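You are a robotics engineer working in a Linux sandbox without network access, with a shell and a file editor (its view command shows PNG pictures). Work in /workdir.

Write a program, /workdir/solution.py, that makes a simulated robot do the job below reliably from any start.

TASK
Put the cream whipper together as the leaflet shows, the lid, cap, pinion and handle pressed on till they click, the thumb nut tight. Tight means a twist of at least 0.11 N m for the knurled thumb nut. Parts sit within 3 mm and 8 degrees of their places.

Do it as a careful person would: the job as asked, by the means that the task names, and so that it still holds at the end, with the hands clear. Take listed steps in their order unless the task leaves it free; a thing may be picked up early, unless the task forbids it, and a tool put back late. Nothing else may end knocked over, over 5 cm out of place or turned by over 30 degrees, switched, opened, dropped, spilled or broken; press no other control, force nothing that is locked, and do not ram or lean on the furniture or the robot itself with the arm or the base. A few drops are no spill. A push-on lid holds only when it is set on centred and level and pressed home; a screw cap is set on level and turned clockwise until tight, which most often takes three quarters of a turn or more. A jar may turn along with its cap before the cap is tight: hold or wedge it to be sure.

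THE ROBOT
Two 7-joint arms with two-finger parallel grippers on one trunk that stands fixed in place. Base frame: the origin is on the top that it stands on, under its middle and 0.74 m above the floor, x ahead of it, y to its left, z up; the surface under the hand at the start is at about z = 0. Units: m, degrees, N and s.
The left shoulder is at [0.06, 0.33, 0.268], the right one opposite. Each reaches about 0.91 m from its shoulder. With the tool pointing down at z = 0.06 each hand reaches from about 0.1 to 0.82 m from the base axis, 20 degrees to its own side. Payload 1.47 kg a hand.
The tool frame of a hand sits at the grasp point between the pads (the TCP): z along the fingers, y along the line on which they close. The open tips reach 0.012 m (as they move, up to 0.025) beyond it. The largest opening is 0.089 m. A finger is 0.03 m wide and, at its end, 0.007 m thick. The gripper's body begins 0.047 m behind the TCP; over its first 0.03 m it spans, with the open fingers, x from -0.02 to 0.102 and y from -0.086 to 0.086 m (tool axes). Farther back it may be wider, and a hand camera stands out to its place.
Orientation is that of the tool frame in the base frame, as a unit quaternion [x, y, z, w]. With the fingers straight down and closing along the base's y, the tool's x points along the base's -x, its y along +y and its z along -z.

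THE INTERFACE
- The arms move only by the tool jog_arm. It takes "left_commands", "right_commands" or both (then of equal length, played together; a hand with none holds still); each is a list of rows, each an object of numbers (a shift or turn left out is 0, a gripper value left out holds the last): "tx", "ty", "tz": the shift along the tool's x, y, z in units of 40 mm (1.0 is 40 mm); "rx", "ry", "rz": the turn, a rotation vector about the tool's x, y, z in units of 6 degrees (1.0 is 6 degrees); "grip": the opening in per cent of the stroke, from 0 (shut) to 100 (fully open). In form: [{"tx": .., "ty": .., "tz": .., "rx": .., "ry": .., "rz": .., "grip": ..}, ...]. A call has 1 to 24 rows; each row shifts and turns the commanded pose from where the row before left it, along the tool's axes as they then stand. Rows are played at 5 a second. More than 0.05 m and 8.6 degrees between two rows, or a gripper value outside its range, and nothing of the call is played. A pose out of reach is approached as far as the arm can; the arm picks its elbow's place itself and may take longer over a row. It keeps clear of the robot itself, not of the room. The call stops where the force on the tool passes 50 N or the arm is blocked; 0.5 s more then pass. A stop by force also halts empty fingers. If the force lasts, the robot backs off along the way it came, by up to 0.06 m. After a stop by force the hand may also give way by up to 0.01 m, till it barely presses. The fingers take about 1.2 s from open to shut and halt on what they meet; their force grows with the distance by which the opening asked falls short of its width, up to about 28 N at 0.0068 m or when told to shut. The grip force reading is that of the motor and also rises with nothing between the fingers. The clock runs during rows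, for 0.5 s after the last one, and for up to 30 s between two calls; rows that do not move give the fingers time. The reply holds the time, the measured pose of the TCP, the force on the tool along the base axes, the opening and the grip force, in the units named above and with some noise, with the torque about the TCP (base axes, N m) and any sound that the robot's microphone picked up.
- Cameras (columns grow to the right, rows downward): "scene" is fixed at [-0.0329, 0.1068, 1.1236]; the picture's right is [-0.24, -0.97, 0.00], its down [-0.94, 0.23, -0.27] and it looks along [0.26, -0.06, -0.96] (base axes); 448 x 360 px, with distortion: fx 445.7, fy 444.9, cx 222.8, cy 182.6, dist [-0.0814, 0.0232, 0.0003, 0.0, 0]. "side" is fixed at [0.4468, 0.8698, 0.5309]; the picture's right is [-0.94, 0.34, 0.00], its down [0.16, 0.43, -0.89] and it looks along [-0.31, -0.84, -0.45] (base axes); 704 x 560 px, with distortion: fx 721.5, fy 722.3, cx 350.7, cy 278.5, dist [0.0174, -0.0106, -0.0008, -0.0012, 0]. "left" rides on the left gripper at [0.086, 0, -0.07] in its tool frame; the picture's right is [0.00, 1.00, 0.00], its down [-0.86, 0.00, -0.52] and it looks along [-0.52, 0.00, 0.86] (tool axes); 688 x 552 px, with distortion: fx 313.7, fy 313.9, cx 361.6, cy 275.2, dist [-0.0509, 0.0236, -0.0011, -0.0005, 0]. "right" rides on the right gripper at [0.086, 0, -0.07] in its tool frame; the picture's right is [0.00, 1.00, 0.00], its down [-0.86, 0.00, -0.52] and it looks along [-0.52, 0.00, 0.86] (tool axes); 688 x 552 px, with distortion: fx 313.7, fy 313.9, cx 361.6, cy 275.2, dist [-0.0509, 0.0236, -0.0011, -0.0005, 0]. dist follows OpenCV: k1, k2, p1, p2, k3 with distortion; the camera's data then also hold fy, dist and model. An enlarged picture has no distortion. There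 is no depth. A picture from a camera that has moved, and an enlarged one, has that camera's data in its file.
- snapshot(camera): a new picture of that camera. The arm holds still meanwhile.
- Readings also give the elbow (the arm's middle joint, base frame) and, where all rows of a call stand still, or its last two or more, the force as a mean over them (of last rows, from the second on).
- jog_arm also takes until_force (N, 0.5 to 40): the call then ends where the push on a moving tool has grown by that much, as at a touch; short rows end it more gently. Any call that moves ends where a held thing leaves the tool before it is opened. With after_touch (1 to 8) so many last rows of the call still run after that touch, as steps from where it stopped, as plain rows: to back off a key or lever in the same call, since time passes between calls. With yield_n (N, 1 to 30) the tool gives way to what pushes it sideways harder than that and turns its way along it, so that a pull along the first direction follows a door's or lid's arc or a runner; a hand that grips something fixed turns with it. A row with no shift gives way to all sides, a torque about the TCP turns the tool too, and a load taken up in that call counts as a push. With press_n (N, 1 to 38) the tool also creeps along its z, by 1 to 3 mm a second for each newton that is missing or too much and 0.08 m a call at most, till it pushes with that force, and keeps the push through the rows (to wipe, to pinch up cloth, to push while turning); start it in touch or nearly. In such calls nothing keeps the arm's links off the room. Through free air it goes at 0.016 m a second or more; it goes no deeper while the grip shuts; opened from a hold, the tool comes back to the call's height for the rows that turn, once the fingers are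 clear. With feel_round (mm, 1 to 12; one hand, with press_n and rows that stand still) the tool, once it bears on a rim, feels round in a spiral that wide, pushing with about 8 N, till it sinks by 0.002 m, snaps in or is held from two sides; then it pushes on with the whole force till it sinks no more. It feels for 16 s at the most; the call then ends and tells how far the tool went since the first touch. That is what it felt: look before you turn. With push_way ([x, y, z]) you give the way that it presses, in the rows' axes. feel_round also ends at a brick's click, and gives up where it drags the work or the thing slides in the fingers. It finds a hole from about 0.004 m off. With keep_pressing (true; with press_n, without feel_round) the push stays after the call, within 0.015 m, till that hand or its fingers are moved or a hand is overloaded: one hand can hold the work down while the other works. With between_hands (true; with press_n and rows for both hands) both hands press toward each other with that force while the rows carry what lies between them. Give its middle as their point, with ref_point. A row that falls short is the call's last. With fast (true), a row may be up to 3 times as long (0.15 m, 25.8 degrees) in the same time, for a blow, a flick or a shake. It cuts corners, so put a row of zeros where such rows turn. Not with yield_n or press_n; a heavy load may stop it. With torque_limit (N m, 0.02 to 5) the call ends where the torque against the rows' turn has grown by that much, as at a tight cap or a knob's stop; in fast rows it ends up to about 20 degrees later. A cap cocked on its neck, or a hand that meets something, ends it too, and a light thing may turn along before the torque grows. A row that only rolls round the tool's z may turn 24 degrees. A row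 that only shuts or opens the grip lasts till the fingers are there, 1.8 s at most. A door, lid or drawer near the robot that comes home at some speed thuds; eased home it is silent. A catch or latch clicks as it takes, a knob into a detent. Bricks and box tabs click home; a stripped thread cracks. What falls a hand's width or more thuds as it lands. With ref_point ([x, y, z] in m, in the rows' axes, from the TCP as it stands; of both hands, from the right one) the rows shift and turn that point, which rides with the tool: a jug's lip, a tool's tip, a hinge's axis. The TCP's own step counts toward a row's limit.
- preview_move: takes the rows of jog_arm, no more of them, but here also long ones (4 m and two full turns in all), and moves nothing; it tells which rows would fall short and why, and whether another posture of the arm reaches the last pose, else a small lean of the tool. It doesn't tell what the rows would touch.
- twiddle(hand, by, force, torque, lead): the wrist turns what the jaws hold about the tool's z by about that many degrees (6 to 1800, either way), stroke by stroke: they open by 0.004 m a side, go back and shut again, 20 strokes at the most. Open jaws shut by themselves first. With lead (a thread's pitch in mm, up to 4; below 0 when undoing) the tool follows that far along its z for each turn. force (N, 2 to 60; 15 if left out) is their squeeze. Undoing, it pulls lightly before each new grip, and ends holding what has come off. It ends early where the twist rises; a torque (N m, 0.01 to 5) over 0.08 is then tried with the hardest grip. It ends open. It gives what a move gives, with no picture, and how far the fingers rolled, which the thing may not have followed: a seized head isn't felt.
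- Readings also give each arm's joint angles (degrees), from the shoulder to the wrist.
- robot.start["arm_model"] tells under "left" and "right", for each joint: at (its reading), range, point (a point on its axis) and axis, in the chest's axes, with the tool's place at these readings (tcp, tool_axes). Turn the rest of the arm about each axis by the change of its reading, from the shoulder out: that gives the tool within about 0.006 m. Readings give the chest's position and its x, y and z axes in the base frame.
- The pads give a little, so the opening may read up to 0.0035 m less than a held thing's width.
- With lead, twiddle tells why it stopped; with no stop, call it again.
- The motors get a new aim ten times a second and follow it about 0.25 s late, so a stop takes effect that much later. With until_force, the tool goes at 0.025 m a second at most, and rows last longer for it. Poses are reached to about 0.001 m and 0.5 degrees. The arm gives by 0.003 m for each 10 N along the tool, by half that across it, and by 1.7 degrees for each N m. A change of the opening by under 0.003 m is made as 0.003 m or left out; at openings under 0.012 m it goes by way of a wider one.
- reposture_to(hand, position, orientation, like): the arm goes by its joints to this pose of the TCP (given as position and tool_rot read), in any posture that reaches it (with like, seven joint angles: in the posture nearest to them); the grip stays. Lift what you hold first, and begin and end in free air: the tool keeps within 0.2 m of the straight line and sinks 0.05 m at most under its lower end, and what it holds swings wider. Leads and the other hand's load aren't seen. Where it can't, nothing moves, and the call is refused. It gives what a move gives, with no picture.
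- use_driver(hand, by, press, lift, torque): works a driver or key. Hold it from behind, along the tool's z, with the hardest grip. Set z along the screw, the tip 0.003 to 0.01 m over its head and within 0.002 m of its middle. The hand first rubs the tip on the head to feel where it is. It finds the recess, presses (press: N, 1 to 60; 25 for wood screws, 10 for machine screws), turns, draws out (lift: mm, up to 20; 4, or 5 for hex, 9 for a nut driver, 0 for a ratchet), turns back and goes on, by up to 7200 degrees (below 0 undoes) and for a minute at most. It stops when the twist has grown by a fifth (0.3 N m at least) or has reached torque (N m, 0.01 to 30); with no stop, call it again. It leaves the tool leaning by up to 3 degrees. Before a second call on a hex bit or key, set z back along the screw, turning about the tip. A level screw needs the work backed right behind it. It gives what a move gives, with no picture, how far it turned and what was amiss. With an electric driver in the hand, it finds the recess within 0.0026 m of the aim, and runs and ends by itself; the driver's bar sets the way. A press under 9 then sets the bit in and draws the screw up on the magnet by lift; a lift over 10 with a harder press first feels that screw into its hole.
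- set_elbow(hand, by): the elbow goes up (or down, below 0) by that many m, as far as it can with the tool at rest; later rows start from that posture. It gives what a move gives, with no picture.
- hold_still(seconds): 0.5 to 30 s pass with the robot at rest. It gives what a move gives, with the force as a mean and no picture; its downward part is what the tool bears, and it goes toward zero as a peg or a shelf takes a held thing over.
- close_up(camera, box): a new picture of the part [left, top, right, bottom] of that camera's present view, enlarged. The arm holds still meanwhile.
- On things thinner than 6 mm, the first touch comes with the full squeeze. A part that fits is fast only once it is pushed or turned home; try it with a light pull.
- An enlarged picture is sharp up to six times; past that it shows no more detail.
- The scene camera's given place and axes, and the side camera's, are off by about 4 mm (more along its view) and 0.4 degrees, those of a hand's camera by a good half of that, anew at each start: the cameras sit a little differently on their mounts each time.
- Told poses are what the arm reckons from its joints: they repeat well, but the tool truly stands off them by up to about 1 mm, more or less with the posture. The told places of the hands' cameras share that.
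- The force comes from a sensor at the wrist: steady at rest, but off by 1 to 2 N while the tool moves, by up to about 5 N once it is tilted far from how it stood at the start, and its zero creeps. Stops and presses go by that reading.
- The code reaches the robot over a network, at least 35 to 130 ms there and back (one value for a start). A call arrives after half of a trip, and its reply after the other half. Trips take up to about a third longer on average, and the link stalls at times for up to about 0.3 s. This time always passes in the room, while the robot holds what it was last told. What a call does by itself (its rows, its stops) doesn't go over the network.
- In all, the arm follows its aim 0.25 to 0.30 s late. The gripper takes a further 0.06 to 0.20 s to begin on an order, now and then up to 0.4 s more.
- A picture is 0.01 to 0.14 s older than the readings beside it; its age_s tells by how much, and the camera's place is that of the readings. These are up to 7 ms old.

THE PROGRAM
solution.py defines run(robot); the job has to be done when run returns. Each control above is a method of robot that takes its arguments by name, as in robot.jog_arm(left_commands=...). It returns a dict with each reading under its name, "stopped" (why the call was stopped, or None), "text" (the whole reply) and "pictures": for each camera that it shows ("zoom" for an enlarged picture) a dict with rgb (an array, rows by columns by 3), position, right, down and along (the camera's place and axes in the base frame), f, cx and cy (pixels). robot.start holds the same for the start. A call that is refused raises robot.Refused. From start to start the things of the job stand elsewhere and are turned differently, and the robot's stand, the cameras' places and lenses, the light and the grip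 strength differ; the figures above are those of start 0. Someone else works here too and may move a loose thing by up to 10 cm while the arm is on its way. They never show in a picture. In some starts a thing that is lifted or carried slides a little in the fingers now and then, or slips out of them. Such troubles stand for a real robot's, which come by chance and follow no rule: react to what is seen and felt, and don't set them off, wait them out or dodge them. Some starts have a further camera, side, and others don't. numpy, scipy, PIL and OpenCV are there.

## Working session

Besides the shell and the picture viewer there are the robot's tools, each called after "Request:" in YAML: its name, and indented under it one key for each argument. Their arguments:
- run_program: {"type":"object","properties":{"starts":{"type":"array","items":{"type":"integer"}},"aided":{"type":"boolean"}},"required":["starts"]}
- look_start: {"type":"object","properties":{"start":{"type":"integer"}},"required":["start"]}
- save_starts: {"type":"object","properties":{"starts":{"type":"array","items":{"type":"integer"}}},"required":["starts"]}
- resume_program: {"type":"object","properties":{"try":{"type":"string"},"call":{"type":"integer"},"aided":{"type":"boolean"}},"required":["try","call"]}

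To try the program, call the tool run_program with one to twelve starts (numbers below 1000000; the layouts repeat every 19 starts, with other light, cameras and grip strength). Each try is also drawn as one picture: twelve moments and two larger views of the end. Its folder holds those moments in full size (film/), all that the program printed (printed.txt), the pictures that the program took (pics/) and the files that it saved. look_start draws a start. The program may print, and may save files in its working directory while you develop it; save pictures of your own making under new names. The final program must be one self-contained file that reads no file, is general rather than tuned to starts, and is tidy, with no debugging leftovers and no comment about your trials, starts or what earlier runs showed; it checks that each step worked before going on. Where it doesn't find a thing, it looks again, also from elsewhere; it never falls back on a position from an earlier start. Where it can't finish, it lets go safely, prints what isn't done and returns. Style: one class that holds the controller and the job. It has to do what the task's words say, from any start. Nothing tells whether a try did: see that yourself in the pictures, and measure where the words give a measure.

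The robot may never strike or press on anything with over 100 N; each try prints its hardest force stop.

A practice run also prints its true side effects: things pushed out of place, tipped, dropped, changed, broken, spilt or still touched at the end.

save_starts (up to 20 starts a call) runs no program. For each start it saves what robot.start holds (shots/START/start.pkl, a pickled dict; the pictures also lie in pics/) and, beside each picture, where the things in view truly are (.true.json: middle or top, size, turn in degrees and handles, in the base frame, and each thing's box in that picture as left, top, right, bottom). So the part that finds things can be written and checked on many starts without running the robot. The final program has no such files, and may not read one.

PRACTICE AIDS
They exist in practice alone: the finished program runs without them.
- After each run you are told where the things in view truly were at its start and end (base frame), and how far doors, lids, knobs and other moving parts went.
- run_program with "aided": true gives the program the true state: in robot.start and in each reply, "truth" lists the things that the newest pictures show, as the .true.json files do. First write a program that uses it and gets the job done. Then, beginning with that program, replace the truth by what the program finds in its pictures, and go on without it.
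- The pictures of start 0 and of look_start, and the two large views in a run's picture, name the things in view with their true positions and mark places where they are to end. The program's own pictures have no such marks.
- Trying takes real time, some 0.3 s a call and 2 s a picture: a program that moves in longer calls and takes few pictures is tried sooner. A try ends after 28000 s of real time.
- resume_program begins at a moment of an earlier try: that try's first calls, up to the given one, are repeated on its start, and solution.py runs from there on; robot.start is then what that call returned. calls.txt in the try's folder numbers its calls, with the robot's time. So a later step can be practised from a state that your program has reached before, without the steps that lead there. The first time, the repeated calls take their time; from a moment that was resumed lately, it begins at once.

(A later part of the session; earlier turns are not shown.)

```bash
cd /workdir && ls && ls dev src runs | head -150 && wc -l src/*.py && cat dev/mk.sh dev/full.py dev/env
```

```text
__pycache__
dev
pics
runs
shots
solution.py
src
start0
tab.py
v
dev:
ba.py
base.py
e1.py
e10.py
e11.py
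e12.py
e13.py
e14.py
e2.py
e3.py
e4.py
e5.py
e6.py
e7.py
e8.py
e9.py
env
full.py
g_handle_old.py
lg.sh
mk.sh
mont.py
off.py
ov.py
refit.py
slips.py
sm.sh
src_025
sub.py
t.py
t2.py
t_crank.py
t_ident.py
t_leaf.py
t_load.py
t_plan.py
t_rest.py
t_ring.py
tail.py
vis.py

runs:
002_start0
003_start0
004_start8
005_start8
006_start8
007_start8
008_start1
009_start1
010_start1
011_start1
012_start1
013_start0
014_start19
014_start20
014_start21
014_start22
014_start23
014_start24
014_start25
014_start26
014_start27
014_start28
015_start8
016_start8
017_start8
018_start8
019_start8
020_start8
021_start8
022_start8
023_start8
024_start38
024_start39
024_start40
024_start41
024_start42
024_start43
025_start44
025_start45
025_start46
025_start47
025_start48
025_start49
025_start50
025_start51
025_start52
025_start53
025_start54
025_start55
026_start54
027_start44
027_start45
027_start46
027_start49
027_start51
027_start54

src:
a_head.py
a_init.py
b_geom.py
c_fit.py
d_plan.py
e_move.py
f_find.py
f_look.py
g_grasp.py
h_handle.py
i_job.py
  116 src/a_head.py
   29 src/a_init.py
  116 src/b_geom.py
  166 src/c_fit.py
  190 src/d_plan.py
  215 src/e_move.py
  178 src/f_find.py
  155 src/f_look.py
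  150 src/g_grasp.py
  254 src/h_handle.py
  161 src/i_job.py
 1730 total
#!/bin/bash
# mk.sh experiment.py : solution.py = class + dev tail + experiment
cd /workdir; cat src/*.py dev/tail.py $1 > solution.py; python3 -m py_compile solution.py
def run(robot):
    w = Dev(robot)
    w.assemble()
    w.dump('end')
export OMP_NUM_THREADS=1 OPENBLAS_NUM_THREADS=1 PYTHONPATH=/workdir/dev:$PYTHONPATH
```

```bash
cd /workdir && cat src/a_head.py src/a_init.py src/b_geom.py
```

```text
"""Assembles the cream whipper with two arms, guided by the hand cameras and the wrist force."""
import contextlib
import functools
import heapq
import itertools

import cv2
import numpy as np
from scipy.spatial.transform import Rotation


class Whipper:
    """Controller and job. Poses are 4 x 4 matrices; lengths are in m, those of the tables in mm."""

    class Setback(Exception):
        """A step did not work out; lost names a part that has to be looked for."""

        def __init__(self, what, lost=None):
            super().__init__(what)
            self.lost = lost

    # Shapes, each in its own frame with z up from its foot.
    # Turned pieces are (x, y, closed profile of (radius, z)).
    TURNED = {
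        'jar': [(0, 0, ((0, 0), (58.2, 0), (58.2, 90.5), (55.2, 93.7), (48.2, 93.7), (48.2, 106.8),
                        (47.2, 107.8), (44.1, 107.8), (51.1, 4), (0, 4))),
                (0, 0, ((0, 6.3), (12.8, 6.8), (3, 6.8), (3, 23.3), (2, 24.3), (0, 24.3)))],
        'dasher': [(0, 0, ((0, 0), (9, 0), (9, 93), (7, 95), (4, 95), (4, 121.5), (2.5, 123), (0, 123)))],
        'ring': [(0, 0, ((48.8, 0), (57.2, 0), (57.2, 6.5), (50.3, 6.5), (48.8, 5)))],
        'lid': [(0, 0, ((53, 0), (56, 0), (56, 13.5), (4.3, 13.5), (4.3, 6), (53, 6))),
                (-12, -36, ((0, 13.5), (9.5, 13.5), (9.5, 21.2), (0, 22))),
                (46, 0, ((0, 13.5), (3.9, 13.5), (3.9, 39.5), (2.9, 39.5), (2.9, 51.7), (2.1, 52.5), (0, 52.5)))],
        'cap': [(0, 0, ((0, 9), (9.7, 9), (9.7, 1.2), (11, 0), (13.45, 0), (13.45, 15), (11.4, 17), (0, 17)))],
        'pinion': [(0, 0, ((0, 9), (4.1, 9), (4.1, 1.3), (5.4, 0), (9.8, 0), (9.8, 16), (7.5, 16), (7.5, 27),
                           (6.5, 28), (0, 28)))],
        'spacer': [(0, 0, ((4.3, 1), (5.3, 0), (9.5, 0), (9.5, 9), (5.3, 9), (4.3, 8)))],
        'wheel': [(0, 0, ((4.3, 0), (20, 0), (34.6, 6), (9.5, 6), (9.5, 16), (4.3, 16))),
                  (27, 0, ((0, 6), (3, 6), (3, 22), (2, 23), (0, 23)))],
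        'nut': [(0, 0, ((3.25, 0), (7, 0), (7, 3.8), (12.55, 3.8), (12.55, 15), (3.25, 15)))],
        'handle': [(0, 0, ((0, 9), (3.2, 9), (3.2, 1.2), (4.4, 0), (7.5, 0), (7.5, 18), (10.2, 36), (9.3, 46.6),
                           (7.9, 48.7), (3.8, 50.6), (0, 51)))],
        'bowl': [(0, 0, ((0, 0), (70, 0), (116, 79), (110, 79), (0, 60)))],
    }
    # Blocks are (middle, half sizes, radius of their edges).
    BLOCKS = {
        'dasher': [((0, 0, 28), (38, 2.5, 28), 2.2), ((0, 0, 28), (2.5, 38, 28), 2.2)],
        'lid': [((-39, 7, 34.2), (7, 18.8, 20.6), 5)],
    }
    CLEAR = ('jar',)
    # The turn after which a part that is not round looks the same again.
    PERIODS = {'dasher': 90, 'lid': 360, 'wheel': 360}

    # The leans (degrees) at which a part comes to rest, the likeliest first, if it doesn't just stand.
    RESTS = {'dasher': (0, 90), 'cap': (0, 90, 180), 'pinion': (90, 0, 180), 'spacer': (0, 90),
             'nut': (0, 90, 180), 'handle': (86, 0)}
    # The leans at which a dropped part may be propped against something else.
    PROPS = {'ring': (20, 40, 55, 70, 82)}
    # A thing's patch as seen from above (height, inner and outer radius) and its colour against the
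    # table's: the ranges of log brightness, of red over green and of yellow over blue.
    LOOKS = {
        'jar': ((40, 0, 50), (-.6, .6), (-.2, -.028), (-.06, .13)),
        'lid': ((13, 0, 54), (-1.5, 1), (.28, 1.4), (.12, .85)),
        'ring': ((5, 50, 56), (-.8, .6), (.3, .8), (.3, .9)),
        'wheel': ((6, 0, 32), (-1, .7), (-.55, -.08), (.03, .26)),
        'dasher': ((38, 0, 26), (-1.1, .7), (.09, .33), (.2, .66)),
        'handle': ((9, 0, 10), (-1, .5), (.2, .5), (.3, .8)),
        'pinion': ((10, 0, 10), (-1.3, 1.2), (0, .38), (.25, 1.3)),
        'nut': ((12, 0, 11), (-1.3, 1.3), (-.06, .38), (.2, 1.3)),
        'cap': ((14, 0, 12), (.25, 1.5), (-.08, .12), (-.08, .25)),
        'spacer': ((6, 0, 8), (-3, -.2), (-.1, .12), (-.1, .14)),
        'bowl': ((70, 0, 100), (-.6, 1), (-.03, .16), (.16, .7)),
    }
    SMALL = ('handle', 'pinion', 'nut', 'cap', 'spacer')

    # The leaflet's steps: what a part goes on, where its foot ends there, and how far it slides on.
    STEPS = {
        'dasher': ('jar', (0, 0, 9), 15.3),
        'ring': ('jar', (0, 0, 94.2), 14),
        'lid': ('jar', (0, 0, 102.4), 19.5),
        'cap': ('lid', (-12, -36, 13.5), 9),
        'pinion': ('lid', (0, 0, 14.5), 15.2),
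        'spacer': ('lid', (46, 0, 13.5), 39),
        'wheel': ('lid', (46, 0, 23.3), 29.2),
        'nut': ('lid', (46, 0, 40.5), 12),
        'handle': ('wheel', (27, 0, 6.5), 16.5),
    }
    CLICKS = ('lid', 'cap', 'pinion', 'handle')
    # Where a pin stands out of a part: the height of the face to press on, and the fingers' opening.
    SHOULDERS = {'lid': (13.5, 16), 'spacer': (9, 12), 'wheel': (16, 12)}
    # The upright line on which the pads close (x, y, from z, to z), and the part's width there.
    GRIPS = {
        'dasher': (0, 0, 74, 93, 18),
        'ring': (52, 0, 3, 6.5, 10.4),
        'lid': (-39, 7, 27, 50, 14),
        'cap': (0, 0, 4, 15, 27),
        'pinion': (0, 0, 4, 16, 19.6),
        'spacer': (0, 0, 2, 9, 19),
        'wheel': (0, 0, 8, 16, 19),
        'nut': (0, 0, 7, 15, 25),
        'handle': (0, 0, 30, 44, 20),
    }
    # Where that line is no axis of symmetry: the ways that the camera's side may face on the part.
    FACINGS = {'ring': (90, -90), 'lid': (90, -90), 'wheel': (0, 180, 10, -10, 170, -170)}

    # The places (x, y) that the survey looks down at, and the way that the camera faces there.
    VIEWS = ((.38, .34, 0), (.35, .05, 0), (.35, -.1, 0), (.38, -.34, 0), (.15, .15, 180), (.15, -.15, 180),
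             (.25, .5, 90), (.25, -.5, -90), (.42, -.15, 90), (.42, .15, -90))

    HANDS = ('left', 'right')
    THREAD = .007
    PITCH = 1.0
    TWIST = .14
    TRIES = 12
    STROKE = .089
    CELL = .002
    DETAIL = 6500

    def __init__(self, robot):
        self.robot = robot
        self.state = dict(robot.start)
        self.arms, self.lenses, self.mounts, self.corrections, self.aims = {}, {}, {}, {}, {}
        for hand in self.HANDS:
            arm = {key: np.array(value, float) for key, value in robot.start['arm_model'][hand].items()}
            arm['point'] += robot.start['chest position']
            arm['tool'] = self.pose(robot.start[hand + '_position'])
            arm['tool'][:3, :3] = Rotation.from_matrix(arm['tool_axes'].T).as_matrix()
            pic = robot.start['pictures'][hand]
            self.arms[hand], self.aims[hand] = arm, arm['tool']
            self.lenses[hand] = {key: pic[key] for key in ('f', 'fy', 'cx', 'cy', 'dist', 'rgb')}
            self.mounts[hand] = np.linalg.inv(arm['tool']) @ self.camera_pose(pic)
            self.corrections[hand] = np.eye(4)
        self.parts = {}      # name: pose of each part that stands by itself or is built in
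        self.scores = {}     # name: how well a loose thing matched when it was found
        self.built = []
        self.placed = None   # the part that is on its pin, but not yet known to be home
        self.held = None     # (hand, name, pose in the tool frame)
        self.active = None   # the hand that is not parked
        self.grasp = None    # (hand, pose in the tool frame) as last planned
        self.barred = []     # the grasps that have failed on the present part
        self.misses = 0      # how often the present part has not gone on
        self.cramped = 0     # how often there was no room to take the present part
        self.fast = False    # whether the present part has clicked or is tight
        self.scenery = {}    # name: points that the hands keep clear of
        self.skins = {name: self.skin(name) for name in self.TURNED}
        self.cells = np.stack(np.meshgrid(np.arange(-.1, .75, self.CELL), np.arange(-.64, .68, self.CELL), [0]), -1)[:, :, 0]

    # ------------------------------------------------------------------ geometry

    @staticmethod
    def pose(place=(0, 0, 0), yaw=0.0, pitch=0.0):
        """The pose at a place, pitched about its y and then turned about the vertical (degrees)."""
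        T = np.eye(4)
        T[:3, :3] = Rotation.from_euler('ZY', [yaw, pitch], degrees=True).as_matrix()
        T[:3, 3] = place
        return T

    @staticmethod
    def put(T, points):
        return np.asarray(points) @ T[:3, :3].T + T[:3, 3]

    @staticmethod
    def shifted(T, by):
        T = T.copy()
        T[:3, 3] += by
        return T

    @staticmethod
    def yaw(T):
        return np.degrees(np.arctan2(-T[0, 1], T[1, 1]))

    @staticmethod
    def lean(T):
        return np.degrees(np.arccos(np.clip(T[2, 2], -1, 1)))

    @staticmethod
    def unit(v):
        return v / np.maximum(np.linalg.norm(v, axis=-1, keepdims=True), 1e-12)

    @staticmethod
    def box_gap(points, middle, half):
        d = np.abs(points - middle) - half
        return np.linalg.norm(np.maximum(d, 0), axis=-1) + np.minimum(d.max(axis=-1), 0)

    @staticmethod
    def tip(opening):
        """How far the fingertips reach beyond the TCP."""
        return np.interp(opening, [0, .01, .02, .03, .05, .07, .089],
                         [.0245, .0252, .0254, .025, .0232, .019, .0125])

    def hand_boxes(self, opening):
        """The gripper as boxes (middles, half sizes) in the tool frame."""
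        w, t = opening * 500, self.tip(opening) * 1000
        spans = [(-30, 34, -53, 53, -147, -42), (-58, -30, -18, 18, -116, -70),
                 (68, 112, -16, 16, -98, -56), (34, 75, -6, 6, -126, -80),
                 (-40, 40, -42, 42, -270, -147)]
        for x, y0, y1, z0, z1 in [(15.5, w, w + 7, t - 12, t), (15.5, w, w + 15, t - 48, t - 12),
                                  (13, w + 3, w + 28, t - 62, t - 40),
                                  (8, w + 10, 55 + .75 * w, -85, t - 56)]:
            spans += [(-x, x, y0, y1, z0, z1), (-x, x, -y1, -y0, z0, z1)]
        spans = np.array(spans).reshape(-1, 3, 2) / 1000
        return spans.mean(2), np.diff(spans, axis=2)[..., 0] / 2

    @staticmethod
    @functools.lru_cache(None)
    def section(profile):
        """The inside of a profile as a mask, by tenths of a mm of radius and height."""
        corners = np.array(profile) * 10
        corners[corners[:, 0] == 0, 0] = -9
        mask = np.zeros(corners.max(0).astype(int)[::-1] + 4, np.uint8)
        cv2.fillPoly(mask, [(corners * 16).round().astype(np.int32)], 1, shift=4)
        mask[0] = 0
        return cv2.erode(mask, np.ones((5, 5))).T > 0

    def inside(self, name, points):
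        """Which points (mm, in the part's frame) lie within the opaque body of a part."""
        hit = np.zeros(points.shape[:-1], bool)
        for x, y, profile in self.TURNED[name][name in self.CLEAR:]:
            mask = self.section(profile)
            at = np.hypot(points[..., 0] - x, points[..., 1] - y), points[..., 2]
            hit |= mask[tuple(np.clip(v * 10 + .5, 0, n - 1).astype(int) for v, n in zip(at, mask.shape))]
        for middle, half, edge in self.BLOCKS.get(name, ()):
            hit |= self.box_gap(points, middle, np.subtract(half, edge)) < edge - .15
        return hit

    def contours(self, name, eye, step):
        """Points and tangents (mm, part's frame) of the creases and silhouettes seen from eye."""
        points, tangents = [], []

        def line(a, b):
            n = int(np.linalg.norm(b - a) / step)
            if n > 1:
                points.append(a + np.outer((np.arange(n) + .5) / n, b - a))
                tangents.append(np.tile(self.unit(b - a), (n, 1)))

        for x, y, profile in self.TURNED[name]:
            o = np.array(profile, float)
            ways = self.unit(o - np.roll(o, 1, 0))
            for (r, z), before, after in zip(o, ways, np.roll(ways, -1, 0)):
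                a = np.linspace(0, 2 * np.pi, int(max(16, 6.3 * r / step)), endpoint=False)
                out = (eye[0] - x) * np.cos(a) + (eye[1] - y) * np.sin(a) - r
                facing = [out * dz - (eye[2] - z) * dr > 0 for dr, dz in (before, after)]
                a = a[((before @ after < .85) | (facing[0] != facing[1])) & (r > 0)]
                points.append(np.c_[x + r * np.cos(a), y + r * np.sin(a), z + 0 * a])
                tangents.append(np.c_[-np.sin(a), np.cos(a), 0 * a])
            bearing, reach = np.arctan2(eye[1] - y, eye[0] - x), np.hypot(eye[0] - x, eye[1] - y)
            for (r0, z0), (r1, z1) in zip(o, o[1:]):
                grazing = (r0 + (r1 - r0) * (eye[2] - z0) / max(z1 - z0, 1e-6)) / reach
                if z1 > z0 and abs(grazing) < 1:
                    for a in bearing + np.arccos(grazing) * np.array([1, -1]):
                        line(*(np.array([x + r * np.cos(a), y + r * np.sin(a), z])
                               for r, z in ((r0, z0), (r1, z1))))
        for middle, half, edge in self.BLOCKS.get(name, ()):
            core = np.subtract(half, edge)
            for axis in np.eye(3):
                for signs in np.unique(np.array(list(np.ndindex(2, 2, 2))) * 2 * (1 - axis) - (1 - axis), axis=0):
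                    at = middle + signs * core
                    out = self.unit(np.cross(axis, eye - at))
                    out *= np.sign(out @ signs)
                    if (out * signs >= 0).all():
                        line(at + out * edge - axis * core, at + out * edge + axis * core)
        return np.vstack(points), np.vstack(tangents)
```

```bash
cd /workdir && cat src/c_fit.py src/d_plan.py
```

```text
    # ------------------------------------------------------------------ measuring parts in pictures

    @staticmethod
    def project(pic, points):
        """Pixels and depths of base-frame points."""
        local = (np.asarray(points) - pic['eye'][:3, 3]) @ pic['eye'][:3, :3]
        depth = local[..., 2]
        x, y = (local[..., i] / np.maximum(depth, 1e-3) for i in (0, 1))
        k1, k2, p1, p2 = pic.get('dist', np.zeros(4))[:4]
        rr = np.minimum(x * x + y * y, 3)
        gain = 1 + k1 * rr + k2 * rr * rr
        u = x * gain + 2 * p1 * x * y + p2 * (rr + 2 * x * x)
        v = y * gain + 2 * p2 * x * y + p1 * (rr + 2 * y * y)
        return np.stack([pic['f'] * u + pic['cx'], pic.get('fy', pic['f']) * v + pic['cy']], -1), depth

    @staticmethod
    def sample(image, pixels):
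        flat = pixels.reshape(-1, 2).astype(np.float32)
        flat = np.vstack([flat, np.zeros((-len(flat) % 1000, 2), np.float32)]).reshape(-1, 1000, 2)
        values = cv2.remap(image, flat, None, cv2.INTER_LINEAR).reshape(flat.size // 2, -1)
        return values[:pixels.size // 2].reshape(pixels.shape[:-1] + (-1,))

    @staticmethod
    def gradients(pic, blur):
        """Per pixel: edge energy, and its two components by doubled edge angle."""
        if blur not in pic:
            tones = np.log(pic['rgb'].astype(np.float32) + 25)
            grey = tones.mean(2, keepdims=True)
            tones = cv2.GaussianBlur(grey + 1.5 * (tones - grey), (0, 0), blur)
            gx, gy = (cv2.Sobel(tones, cv2.CV_32F, *d) * (blur / 8) for d in ((1, 0), (0, 1)))
            xx, yy, xy = (gx * gx).mean(2), (gy * gy).mean(2), (gx * gy).mean(2)
            pic[blur] = np.dstack([xx + yy, xx - yy, 2 * xy])
        return pic[blur]

    def hidden(self, pic, points, things):
        """Which points the picture can't show, for its border, the gripper or the given parts."""
        pixels, depth = self.project(pic, points)
        size = np.array(pic['rgb'].shape[1::-1])
        lost = (depth < .02) | (pixels < 6).any(-1) | (pixels > size - 7).any(-1)
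        if 'tool' in pic:
            back = np.linalg.inv(pic['tool'])
            eye = self.put(back, pic['eye'][:3, 3])
            way = self.put(back, points) - eye
            way[np.abs(way) < 1e-9] = 1e-9
            middles, halves = self.hand_boxes(pic['opening'])
            for i in [0, *range(5, len(middles))]:
                a, b = (middles[i] - halves[i] - eye) / way, (middles[i] + halves[i] - eye) / way
                lost |= np.minimum(a, b).max(1) < np.minimum(np.maximum(a, b).min(1), 1)
        ways = self.unit(pic['eye'][:3, 3] - points)
        along = np.r_[.4, .8, 1.4, 2, 3, 4, 6, 8, np.arange(10, 60, 3), np.arange(60, 130, 5)] / 1000
        for name, T in things:
            aside = np.linalg.norm(np.cross(self.middle(name, T) - points, ways), axis=1)
            near = ~lost & (aside < np.hypot(self.radius(name), self.height(name) / 2))
            rays = points[near, None] + ways[near, None] * along[:, None]
            lost[near] = self.inside(name, self.put(np.linalg.inv(T), rays) * 1000).any(1)
        return lost

    def outline(self, pic, things, others, count=450):
        """The visible edge points and tangents of parts that belong together, in the base frame."""
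        view = 300 * max(self.project(pic, self.middle(*things[0]))[1], .05) / pic['f']
        reach = min(view, max(self.radius(name) for name, _ in things))
        points, tangents = [], []
        for name, T in things:
            eye = self.put(np.linalg.inv(T), pic['eye'][:3, 3]) * 1000
            p, t = self.contours(name, eye, max(.4, reach * 18000 / count))
            points.append(self.put(T, p / 1000))
            tangents.append(t @ T[:3, :3].T)
        points, tangents = np.vstack(points), np.vstack(tangents)
        seen = ~self.hidden(pic, points, [*things, *others])
        return points[seen], tangents[seen]

    def radius(self, name):
        sizes = [r + np.hypot(x, y) for x, y, profile in self.TURNED[name] for r, _ in profile]
        return max(sizes + [max(half[:2]) for _, half, _ in self.BLOCKS.get(name, ())]) / 1000

    def height(self, name):
        tops = [z for *_, profile in self.TURNED[name] for _, z in profile]
        return max(tops + [m[2] + half[2] for m, half, _ in self.BLOCKS.get(name, ())]) / 1000

    def middle(self, name, T):
        return self.put(T, [0, 0, self.height(name) / 2])

    def in_picture(self, pic, points, tangents):
        """Pixels of edge points and the edges' normals there."""
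        pixels = self.project(pic, points)[0]
        way = self.unit(self.project(pic, points + tangents * 1e-4)[0] - pixels)
        return pixels, way[..., ::-1] * [1, -1]

    def agreement(self, pic, pixels, normals, blur):
        """How well the picture's edges run along the given ones: 1 at best, 0 by chance."""
        g = self.sample(self.gradients(pic, blur), pixels)
        nx, ny = normals[..., 0], normals[..., 1]
        return (g[..., 1] * (nx * nx - ny * ny) + g[..., 2] * 2 * nx * ny) / (g[..., 0] + .02 ** 2)

    def search(self, pic, things, others, span, turns, axes):
        """The few shifts (within span, along two axes) and turns in their plane that match best."""
        centre = self.middle(*things[0])
        per_m = pic['f'] / max(self.project(pic, centre)[1], .03)
        apart = np.ptp(turns[:2])
        blur = float(np.clip(round(per_m * max(span / 14, self.radius(things[0][0]) * apart / 300)), 1.5, 5))
        stride = 1.2 * blur / per_m
        steps = np.arange(-(span // stride), span // stride + 1) * stride
        shifts = np.stack(np.meshgrid(steps, steps), -1) @ axes
        peaks = []
        for turn in turns:
            move = self.pose(centre)
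            move[:3, :3] = Rotation.from_rotvec(np.radians(turn) * np.cross(*axes)).as_matrix()
            move = move @ self.pose(-centre)
            points, tangents = self.outline(pic, [(n, move @ T) for n, T in things], others, 200)
            if len(points) > 15:
                normals = self.in_picture(pic, points, tangents)[1]
                pixels = self.project(pic, points + shifts[:, :, None])[0]
                scores = np.float32(self.agreement(pic, pixels, normals, blur).mean(-1))
                top = scores >= cv2.dilate(scores, np.ones((3, 3)))
                peaks += [(score, shift, turn, move) for score, shift in zip(scores[top], shifts[top])]
        found = []
        for _, shift, turn, move in sorted(peaks, key=lambda peak: -peak[0])[:40]:
            if all(np.linalg.norm(shift - s) > 1.9 * stride or abs(turn - t) > 1.5 * apart for s, t, _ in found):
                found.append((shift, turn, self.shifted(move, shift)))
        return [move for *_, move in found]

    def edge_offsets(self, pic, pixels, normals, reach):
        """For each edge point: how far off the picture's edge lies (px), and how clear it is."""
        steps = np.arange(-reach - 1, reach + 1.1, .5)
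        g = self.sample(self.gradients(pic, 1.5 if reach > 4 else 1.0),
                        pixels[:, None] + normals[:, None] * steps[:, None])
        nx, ny = normals[:, :1], normals[:, 1:]
        across = np.sqrt(np.maximum(g[..., 1] * (nx * nx - ny * ny) + g[..., 2] * 2 * nx * ny, 0))
        left, here, right = across[:, :-2], across[:, 1:-1], across[:, 2:]
        clear = here ** 2 / (g[:, 1:-1, 0] + .015 ** 2) * (here > left) * (here >= right)
        clear *= here > .25 * across.max(1, keepdims=True)
        i = np.arange(len(g)), (clear * here ** .3 * np.exp(-(steps[1:-1] / reach) ** 2)).argmax(1)
        bend = np.minimum(left[i] - 2 * here[i] + right[i], -1e-9)
        return steps[1:-1][i[1]] + np.clip(.25 * (left[i] - right[i]) / bend, -.5, .5), clear[i]

    def refine(self, pic, things, others, slack, frame):
        """Fits the edges of parts that move as one. slack is the likely error of the given pose of
        the first: mm along and degrees about the frame's axes. Gives that pose and the share of
        the edges that was found."""
        name, T = things[0]
        prior = T
        riders = [(n, np.linalg.inv(T) @ own) for n, own in things]
        slack = np.maximum(np.r_[np.array(slack[:3]) / 1000, np.radians(slack[3:])], 1e-7)
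        for reach in (9, 7, 5, 4, 3, 3):
            points, tangents = self.outline(pic, [(n, T @ own) for n, own in riders], others)
            if len(points) < 20:
                return T, 0.0
            pixels, normals = self.in_picture(pic, points, tangents)
            offsets, clear = self.edge_offsets(pic, pixels, normals, reach)
            centre = self.middle(name, T)
            nudges = [*frame.T, *(np.cross(axis, points - centre) for axis in frame.T)]
            slopes = np.stack([((self.project(pic, points + 1e-5 * d)[0] - pixels) * normals).sum(1)
                               for d in nudges], 1) / 1e-5 * slack
            drift = np.r_[(centre - self.middle(name, prior)) @ frame,
                          Rotation.from_matrix(T[:3, :3] @ prior[:3, :3].T).as_rotvec() @ frame] / slack
            step = np.zeros(6)
            for _ in range(4):
                miss = offsets - slopes @ step
                weights = clear / (1 + (miss / (reach / 3)) ** 2) ** 2 * 60 / len(points)
                step = np.linalg.solve(slopes.T * weights @ slopes + np.eye(6),
                                       slopes.T * weights @ offsets - drift)
            move = self.pose(centre + frame @ (step * slack)[:3])
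            move[:3, :3] = Rotation.from_rotvec(frame @ (step * slack)[3:]).as_matrix()
            T = move @ self.pose(-centre) @ T
        return T, float((clear * (np.abs(miss) < 2)).mean())

    # ------------------------------------------------------------------ reach and clearance

    def skin(self, name):
        """Points spread over a part's surface, in its own frame."""
        points = []
        for x, y, profile in self.TURNED[name]:
            o = np.array(profile, float)
            for a, b in zip(o, o[1:]):
                for r, z in np.linspace(a, b, int(np.linalg.norm(b - a) / 6) + 2):
                    turn = np.linspace(0, 2 * np.pi, int(r * 1.1) + 4, endpoint=False)
                    points.append(np.c_[x + r * np.cos(turn), y + r * np.sin(turn), z + 0 * turn])
        for middle, half, _ in self.BLOCKS.get(name, ()):
            grid = np.meshgrid(*(np.linspace(-h, h, int(h / 3) + 2) for h in half))
            points.append(np.stack(grid, -1).reshape(-1, 3) + middle)
        return np.unique(np.vstack(points).round(1), axis=0) / 1000

    def obstacles(self, skip=()):
        """Balls (x, y, z, radius) over all that stands on the table, the robot's fixed parts too."""
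        balls = [(x, y, .097, .018) for x in np.arange(-.1, .07, .02) for y in (-.015, .015)]
        balls += [(-.005 - .26 * z, 0, .11 + z, .026) for z in np.arange(0, .7, .025)]
        balls += [(0, 0, .02, .06)]
        for arm in self.arms.values():
            x, y = arm['point'][0, :2]
            balls += [(x, y, z, .05) for z in np.arange(.03, .22, .03)]
            balls += [(x + .057 * np.cos(a), y + .057 * np.sin(a), .004, .008) for a in np.arange(0, 6.3, .2)]
            balls += [(x - .075, y, .035, .035)]
        points = [self.put(T, self.skins[name]) for name, T in self.parts.items() if name not in skip]
        return np.vstack([balls, *self.scenery.values(), *(np.c_[p, np.zeros(len(p))] for p in points)])

    def idle_arm(self, hand):
        """Balls over the room that the robot keeps free round a parked arm."""
        x, y = self.arms[hand]['point'][0, :2]
        return [(x, y, z, r) for z, r in ((.05, .08), (.15, .09), (.27, .135), (.38, .1), (.48, .09), (.57, .09))]

    def hand_gap(self, T, opening, balls):
        """The gripper's clearance at a pose; its body counts 6 mm bigger than it is."""
        middles, halves = self.hand_boxes(opening)
        padding = np.where(np.isin(np.arange(len(middles)), (5, 6, 7, 8)), 0, .006)
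        floor = self.put(T, middles)[:, 2] - halves @ np.abs(T[2, :3]) - padding
        gap = (floor + (padding == 0) * .02).min()
        local = (balls[:, :3] - T[:3, 3]) @ T[:3, :3]
        near = self.box_gap(local, (.027, 0, -.122), (.085, .09, .148)) < balls[:, 3] + .025
        if near.any():
            gaps = self.box_gap(local[near, None], middles, halves) - padding - balls[near, 3:]
            gap = min(gap, gaps.min())
        return min(gap, .02)

    def load_gap(self, name, T, balls):
        """The clearance of a carried part, taken as a cylinder."""
        local = (balls[:, :3] - T[:3, 3]) @ T[:3, :3]
        half = self.height(name) / 2
        d = np.c_[np.hypot(local[:, 0], local[:, 1]) - self.radius(name), np.abs(local[:, 2] - half) - half]
        return (np.linalg.norm(np.maximum(d, 0), axis=1) - balls[:, 3]).min()

    def chain(self, hand, q):
        """Joint places, joint axes and tool poses for rows of joint angles."""
        arm = self.arms[hand]
        R, t = np.tile(np.eye(3), (len(q), 1, 1)), np.zeros((len(q), 3))
        places, axes = [], []
        for point, axis, turn in zip(arm['point'], self.unit(arm['axis']), np.radians(q - arm['at']).T):
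            places.append(R @ point + t)
            axes.append(R @ axis)
            R = R @ Rotation.from_rotvec(turn[:, None] * axis).as_matrix()
            t = places[-1] - R @ point
        T = np.tile(np.eye(4), (len(q), 1, 1))
        T[:, :3, :3], T[:, :3, 3] = R, t
        return np.stack(places, 1), np.stack(axes, 1), T @ arm['tool']

    def joint_room(self, hand, q):
        low, high = self.arms[hand]['range'].T
        return np.minimum(q - low, high - q)

    def solve(self, hand, q, targets, rounds, free=None):
        """Joint angles near q that reach the targets, and which of them do. Unless the free joints
        are given, those near their limits are spared."""
        for _ in range(rounds):
            places, axes, T = self.chain(hand, q)
            turn = Rotation.from_matrix(targets[..., :3, :3] @ T[:, :3, :3].transpose(0, 2, 1)).as_rotvec()
            miss = np.c_[targets[..., :3, 3] - T[:, :3, 3], .2 * turn]
            ease = np.clip(self.joint_room(hand, q) / 25, .15, 1) if free is None else np.tile(free, (len(q), 1))
            J = np.concatenate([np.cross(axes, T[:, None, :3, 3] - places), .2 * axes], 2) * ease[..., None]
            step = J @ np.linalg.solve(J.transpose(0, 2, 1) @ J + 3e-5 * np.eye(6), miss[..., None])
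            step = np.degrees(step[..., 0]) * ease
            q = q + step * np.minimum(1, 25 / (np.abs(step).max(1, keepdims=True) + 1e-9))
        return q, np.linalg.norm(miss, axis=1) < .001

    def arm_balls(self, hand, q):
        """Balls over the shoulder (0-2), upper arm (3-5), elbow (6-7), forearm (8-11) and wrist."""
        places, axes, T = self.chain(hand, q)
        shoulder, top, elbow, wrist = (places[:, i] for i in (1, 2, 3, 5))
        back = axes[:, 4] * np.sign(((elbow - wrist) * axes[:, 4]).sum(1, keepdims=True))
        centres = ([shoulder + k * axes[:, 1] for k in (-.045, 0, .045)]
                   + [shoulder + k * (top - shoulder) for k in (.25, .5, .75)]
                   + [elbow + k * axes[:, 3] for k in (-.035, .035)]
                   + [wrist + k * back for k in (.28, .21, .14, .07)]
                   + [wrist + k * axes[:, 5] for k in (-.025, .025)] + [T[:, :3, 3] - .22 * T[:, :3, 2]])
        return np.stack(centres, 1), np.array([.055] * 8 + [.045] * 7), T

    def arm_gap(self, hand, q, opening, balls):
        """For rows of joint angles: the clearance of the arm from itself and from the balls."""
        centres, radii, T = self.arm_balls(hand, q)
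        apart = np.linalg.norm(centres[:, 10:, None] - centres[:, None, :5], axis=-1)
        gaps = [(apart - radii[10:, None] - radii[:5]).min((1, 2))]
        local = (centres[:, :11] - T[:, None, :3, 3]) @ T[:, :3, :3]
        gaps.append((self.box_gap(local[:, :, None], *self.hand_boxes(opening)) - radii[:11, None]).min((1, 2)))
        moving = centres[:, 5:]
        gaps.append((moving[..., 2] - radii[5:] - .02).min(1))
        balls = balls[balls[:, 2] + balls[:, 3] > moving[..., 2].min() - .09]
        balls = np.vstack([balls[balls[:, 3] > 0], balls[balls[:, 3] == 0][::9] + [0, 0, 0, .015]])
        if len(balls):
            squares = (moving ** 2).sum(-1)[..., None] + (balls[:, :3] ** 2).sum(1) - 2 * moving @ balls[:, :3].T
            gaps.append((np.sqrt(np.abs(squares)) - radii[5:, None] - balls[:, 3]).min((1, 2)))
        return np.min(gaps, 0)

    def postures(self, hand, path, opening, balls):
        """The best joint angles at the path's first pose from which the arm can follow all of it,
        with their cost; None if there are none."""
        arm, end = self.arms[hand], path[-1]
        if np.linalg.norm(end[:3, 3] - .2 * end[:3, 2] - arm['point'][1]) > .85:
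            return None
        sign = arm['axis'][0, 2]
        wrist = end[:3, 3] - .2 * end[:3, 2] - arm['point'][0]
        bearing = np.degrees(np.arctan2(wrist[1], wrist[0]))
        seeds = np.array([(bearing - .9 * swivel, -25, swivel, 130, roll, 70, 0)
                          for swivel in (0, 15, -15, 35, -35, 60, -60, 90, -90) for roll in (0, 80, -80)], float)
        seeds[:, 0:5:2] *= sign
        R = self.chain(hand, seeds)[2][:, :3, :3].transpose(0, 2, 1) @ end[:3, :3]
        seeds[:, 6] = -sign * np.degrees(np.arctan2(R[:, 1, 0] - R[:, 0, 1], R[:, 0, 0] + R[:, 1, 1]))
        seeds[:, 6] *= -sign * np.sign(arm['axis'][6] @ arm['tool'][:3, 2])
        q, fine = self.solve(hand, seeds, end, 18, np.array([1, 1, 0, 1, 1, 1, 1]))
        q[:, 0::2] = (q[:, 0::2] + 180) % 360 - 180
        cost = np.abs(q[:, 2]) / 100 + np.abs(q[:, 4]) / 150
        room, gap = np.full(len(q), 25.0), np.full(len(q), .03)
        for T in path[::-1]:
            q, reached = self.solve(hand, q, T, 5)
            room = np.min([room, self.joint_room(hand, q).min(1), q[:, 3] - 25, q[:, 5] - 10], 0)
            fine &= reached & (room > 3)
            if not fine.any():
                return None
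            q, cost, room, gap, fine = (a[fine] for a in (q, cost, room, gap, fine))
            gap = np.minimum(gap, self.arm_gap(hand, q, opening, balls))
            fine = gap > 0
        cost = np.where(fine, cost + (25 - room) / 25 + (.03 - gap) * 40, np.inf)
        return (q[cost.argmin()], cost.min()) if fine.any() else None

    def way_in(self, T, back):
        """The poses from travelling height down to T, by way of a hovering one that is back from it."""
        rise = max(self.travel_height() - T[2, 3] - back[2], 0)
        return ([self.shifted(T, back + np.array([0, 0, k * rise])) for k in (1, .5)]
                + [self.shifted(T, k * np.array(back)) for k in (1, .6, .3, 0)])

    def travel_height(self):
        tallest = max([.13] + [T[2, 3] + self.height(name) for name, T in self.parts.items()])
        hang = .03
        if self.held:
            hang = max(hang, self.put(self.held[2], self.skins[self.held[1]])[:, 2].max())
        return tallest + hang + .05

    def ranked(self, options, balls):
        """Yields those options that are clear and in reach, the best first. An option is a dict
        with hand, tool, opening, back (from there to where it hovers) and cost."""
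        waiting = [(o['cost'], i, 0, o) for i, o in enumerate(options)]
        heapq.heapify(waiting)
        around = {hand: np.vstack([balls, self.idle_arm(self.other(hand))]) for hand in self.HANDS}
        while waiting:
            cost, i, stage, o = heapq.heappop(waiting)
            balls = around[o['hand']]
            if stage == 0:
                o['path'] = self.way_in(o['tool'], o['back'])
                gap = .02
                for T in o['path'][::-1]:
                    gap = min(gap, self.hand_gap(T, o['opening'], balls))
                    if 'load' in o:
                        gap = min(gap, self.load_gap(o['load'][0], T @ o['load'][1], balls))
                    if gap < .001:
                        break
                else:
                    heapq.heappush(waiting, (cost + max(.012 - gap, 0) * 120, i, 1, o))
            elif stage == 1:
                found = self.postures(o['hand'], o['path'], o['opening'], balls)
                if found:
                    o['joints'] = found[0]
                    heapq.heappush(waiting, (cost + found[1], i, 2, o))
            else:
                yield dict(o, cost=cost)

    def tool_pose(self, place, yaw, tilt=0.0):
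        """The tool with its camera side toward yaw, leaning away from that side by tilt degrees."""
        return self.pose(place, yaw, -tilt) @ np.diag([1.0, -1, -1, 1])
```

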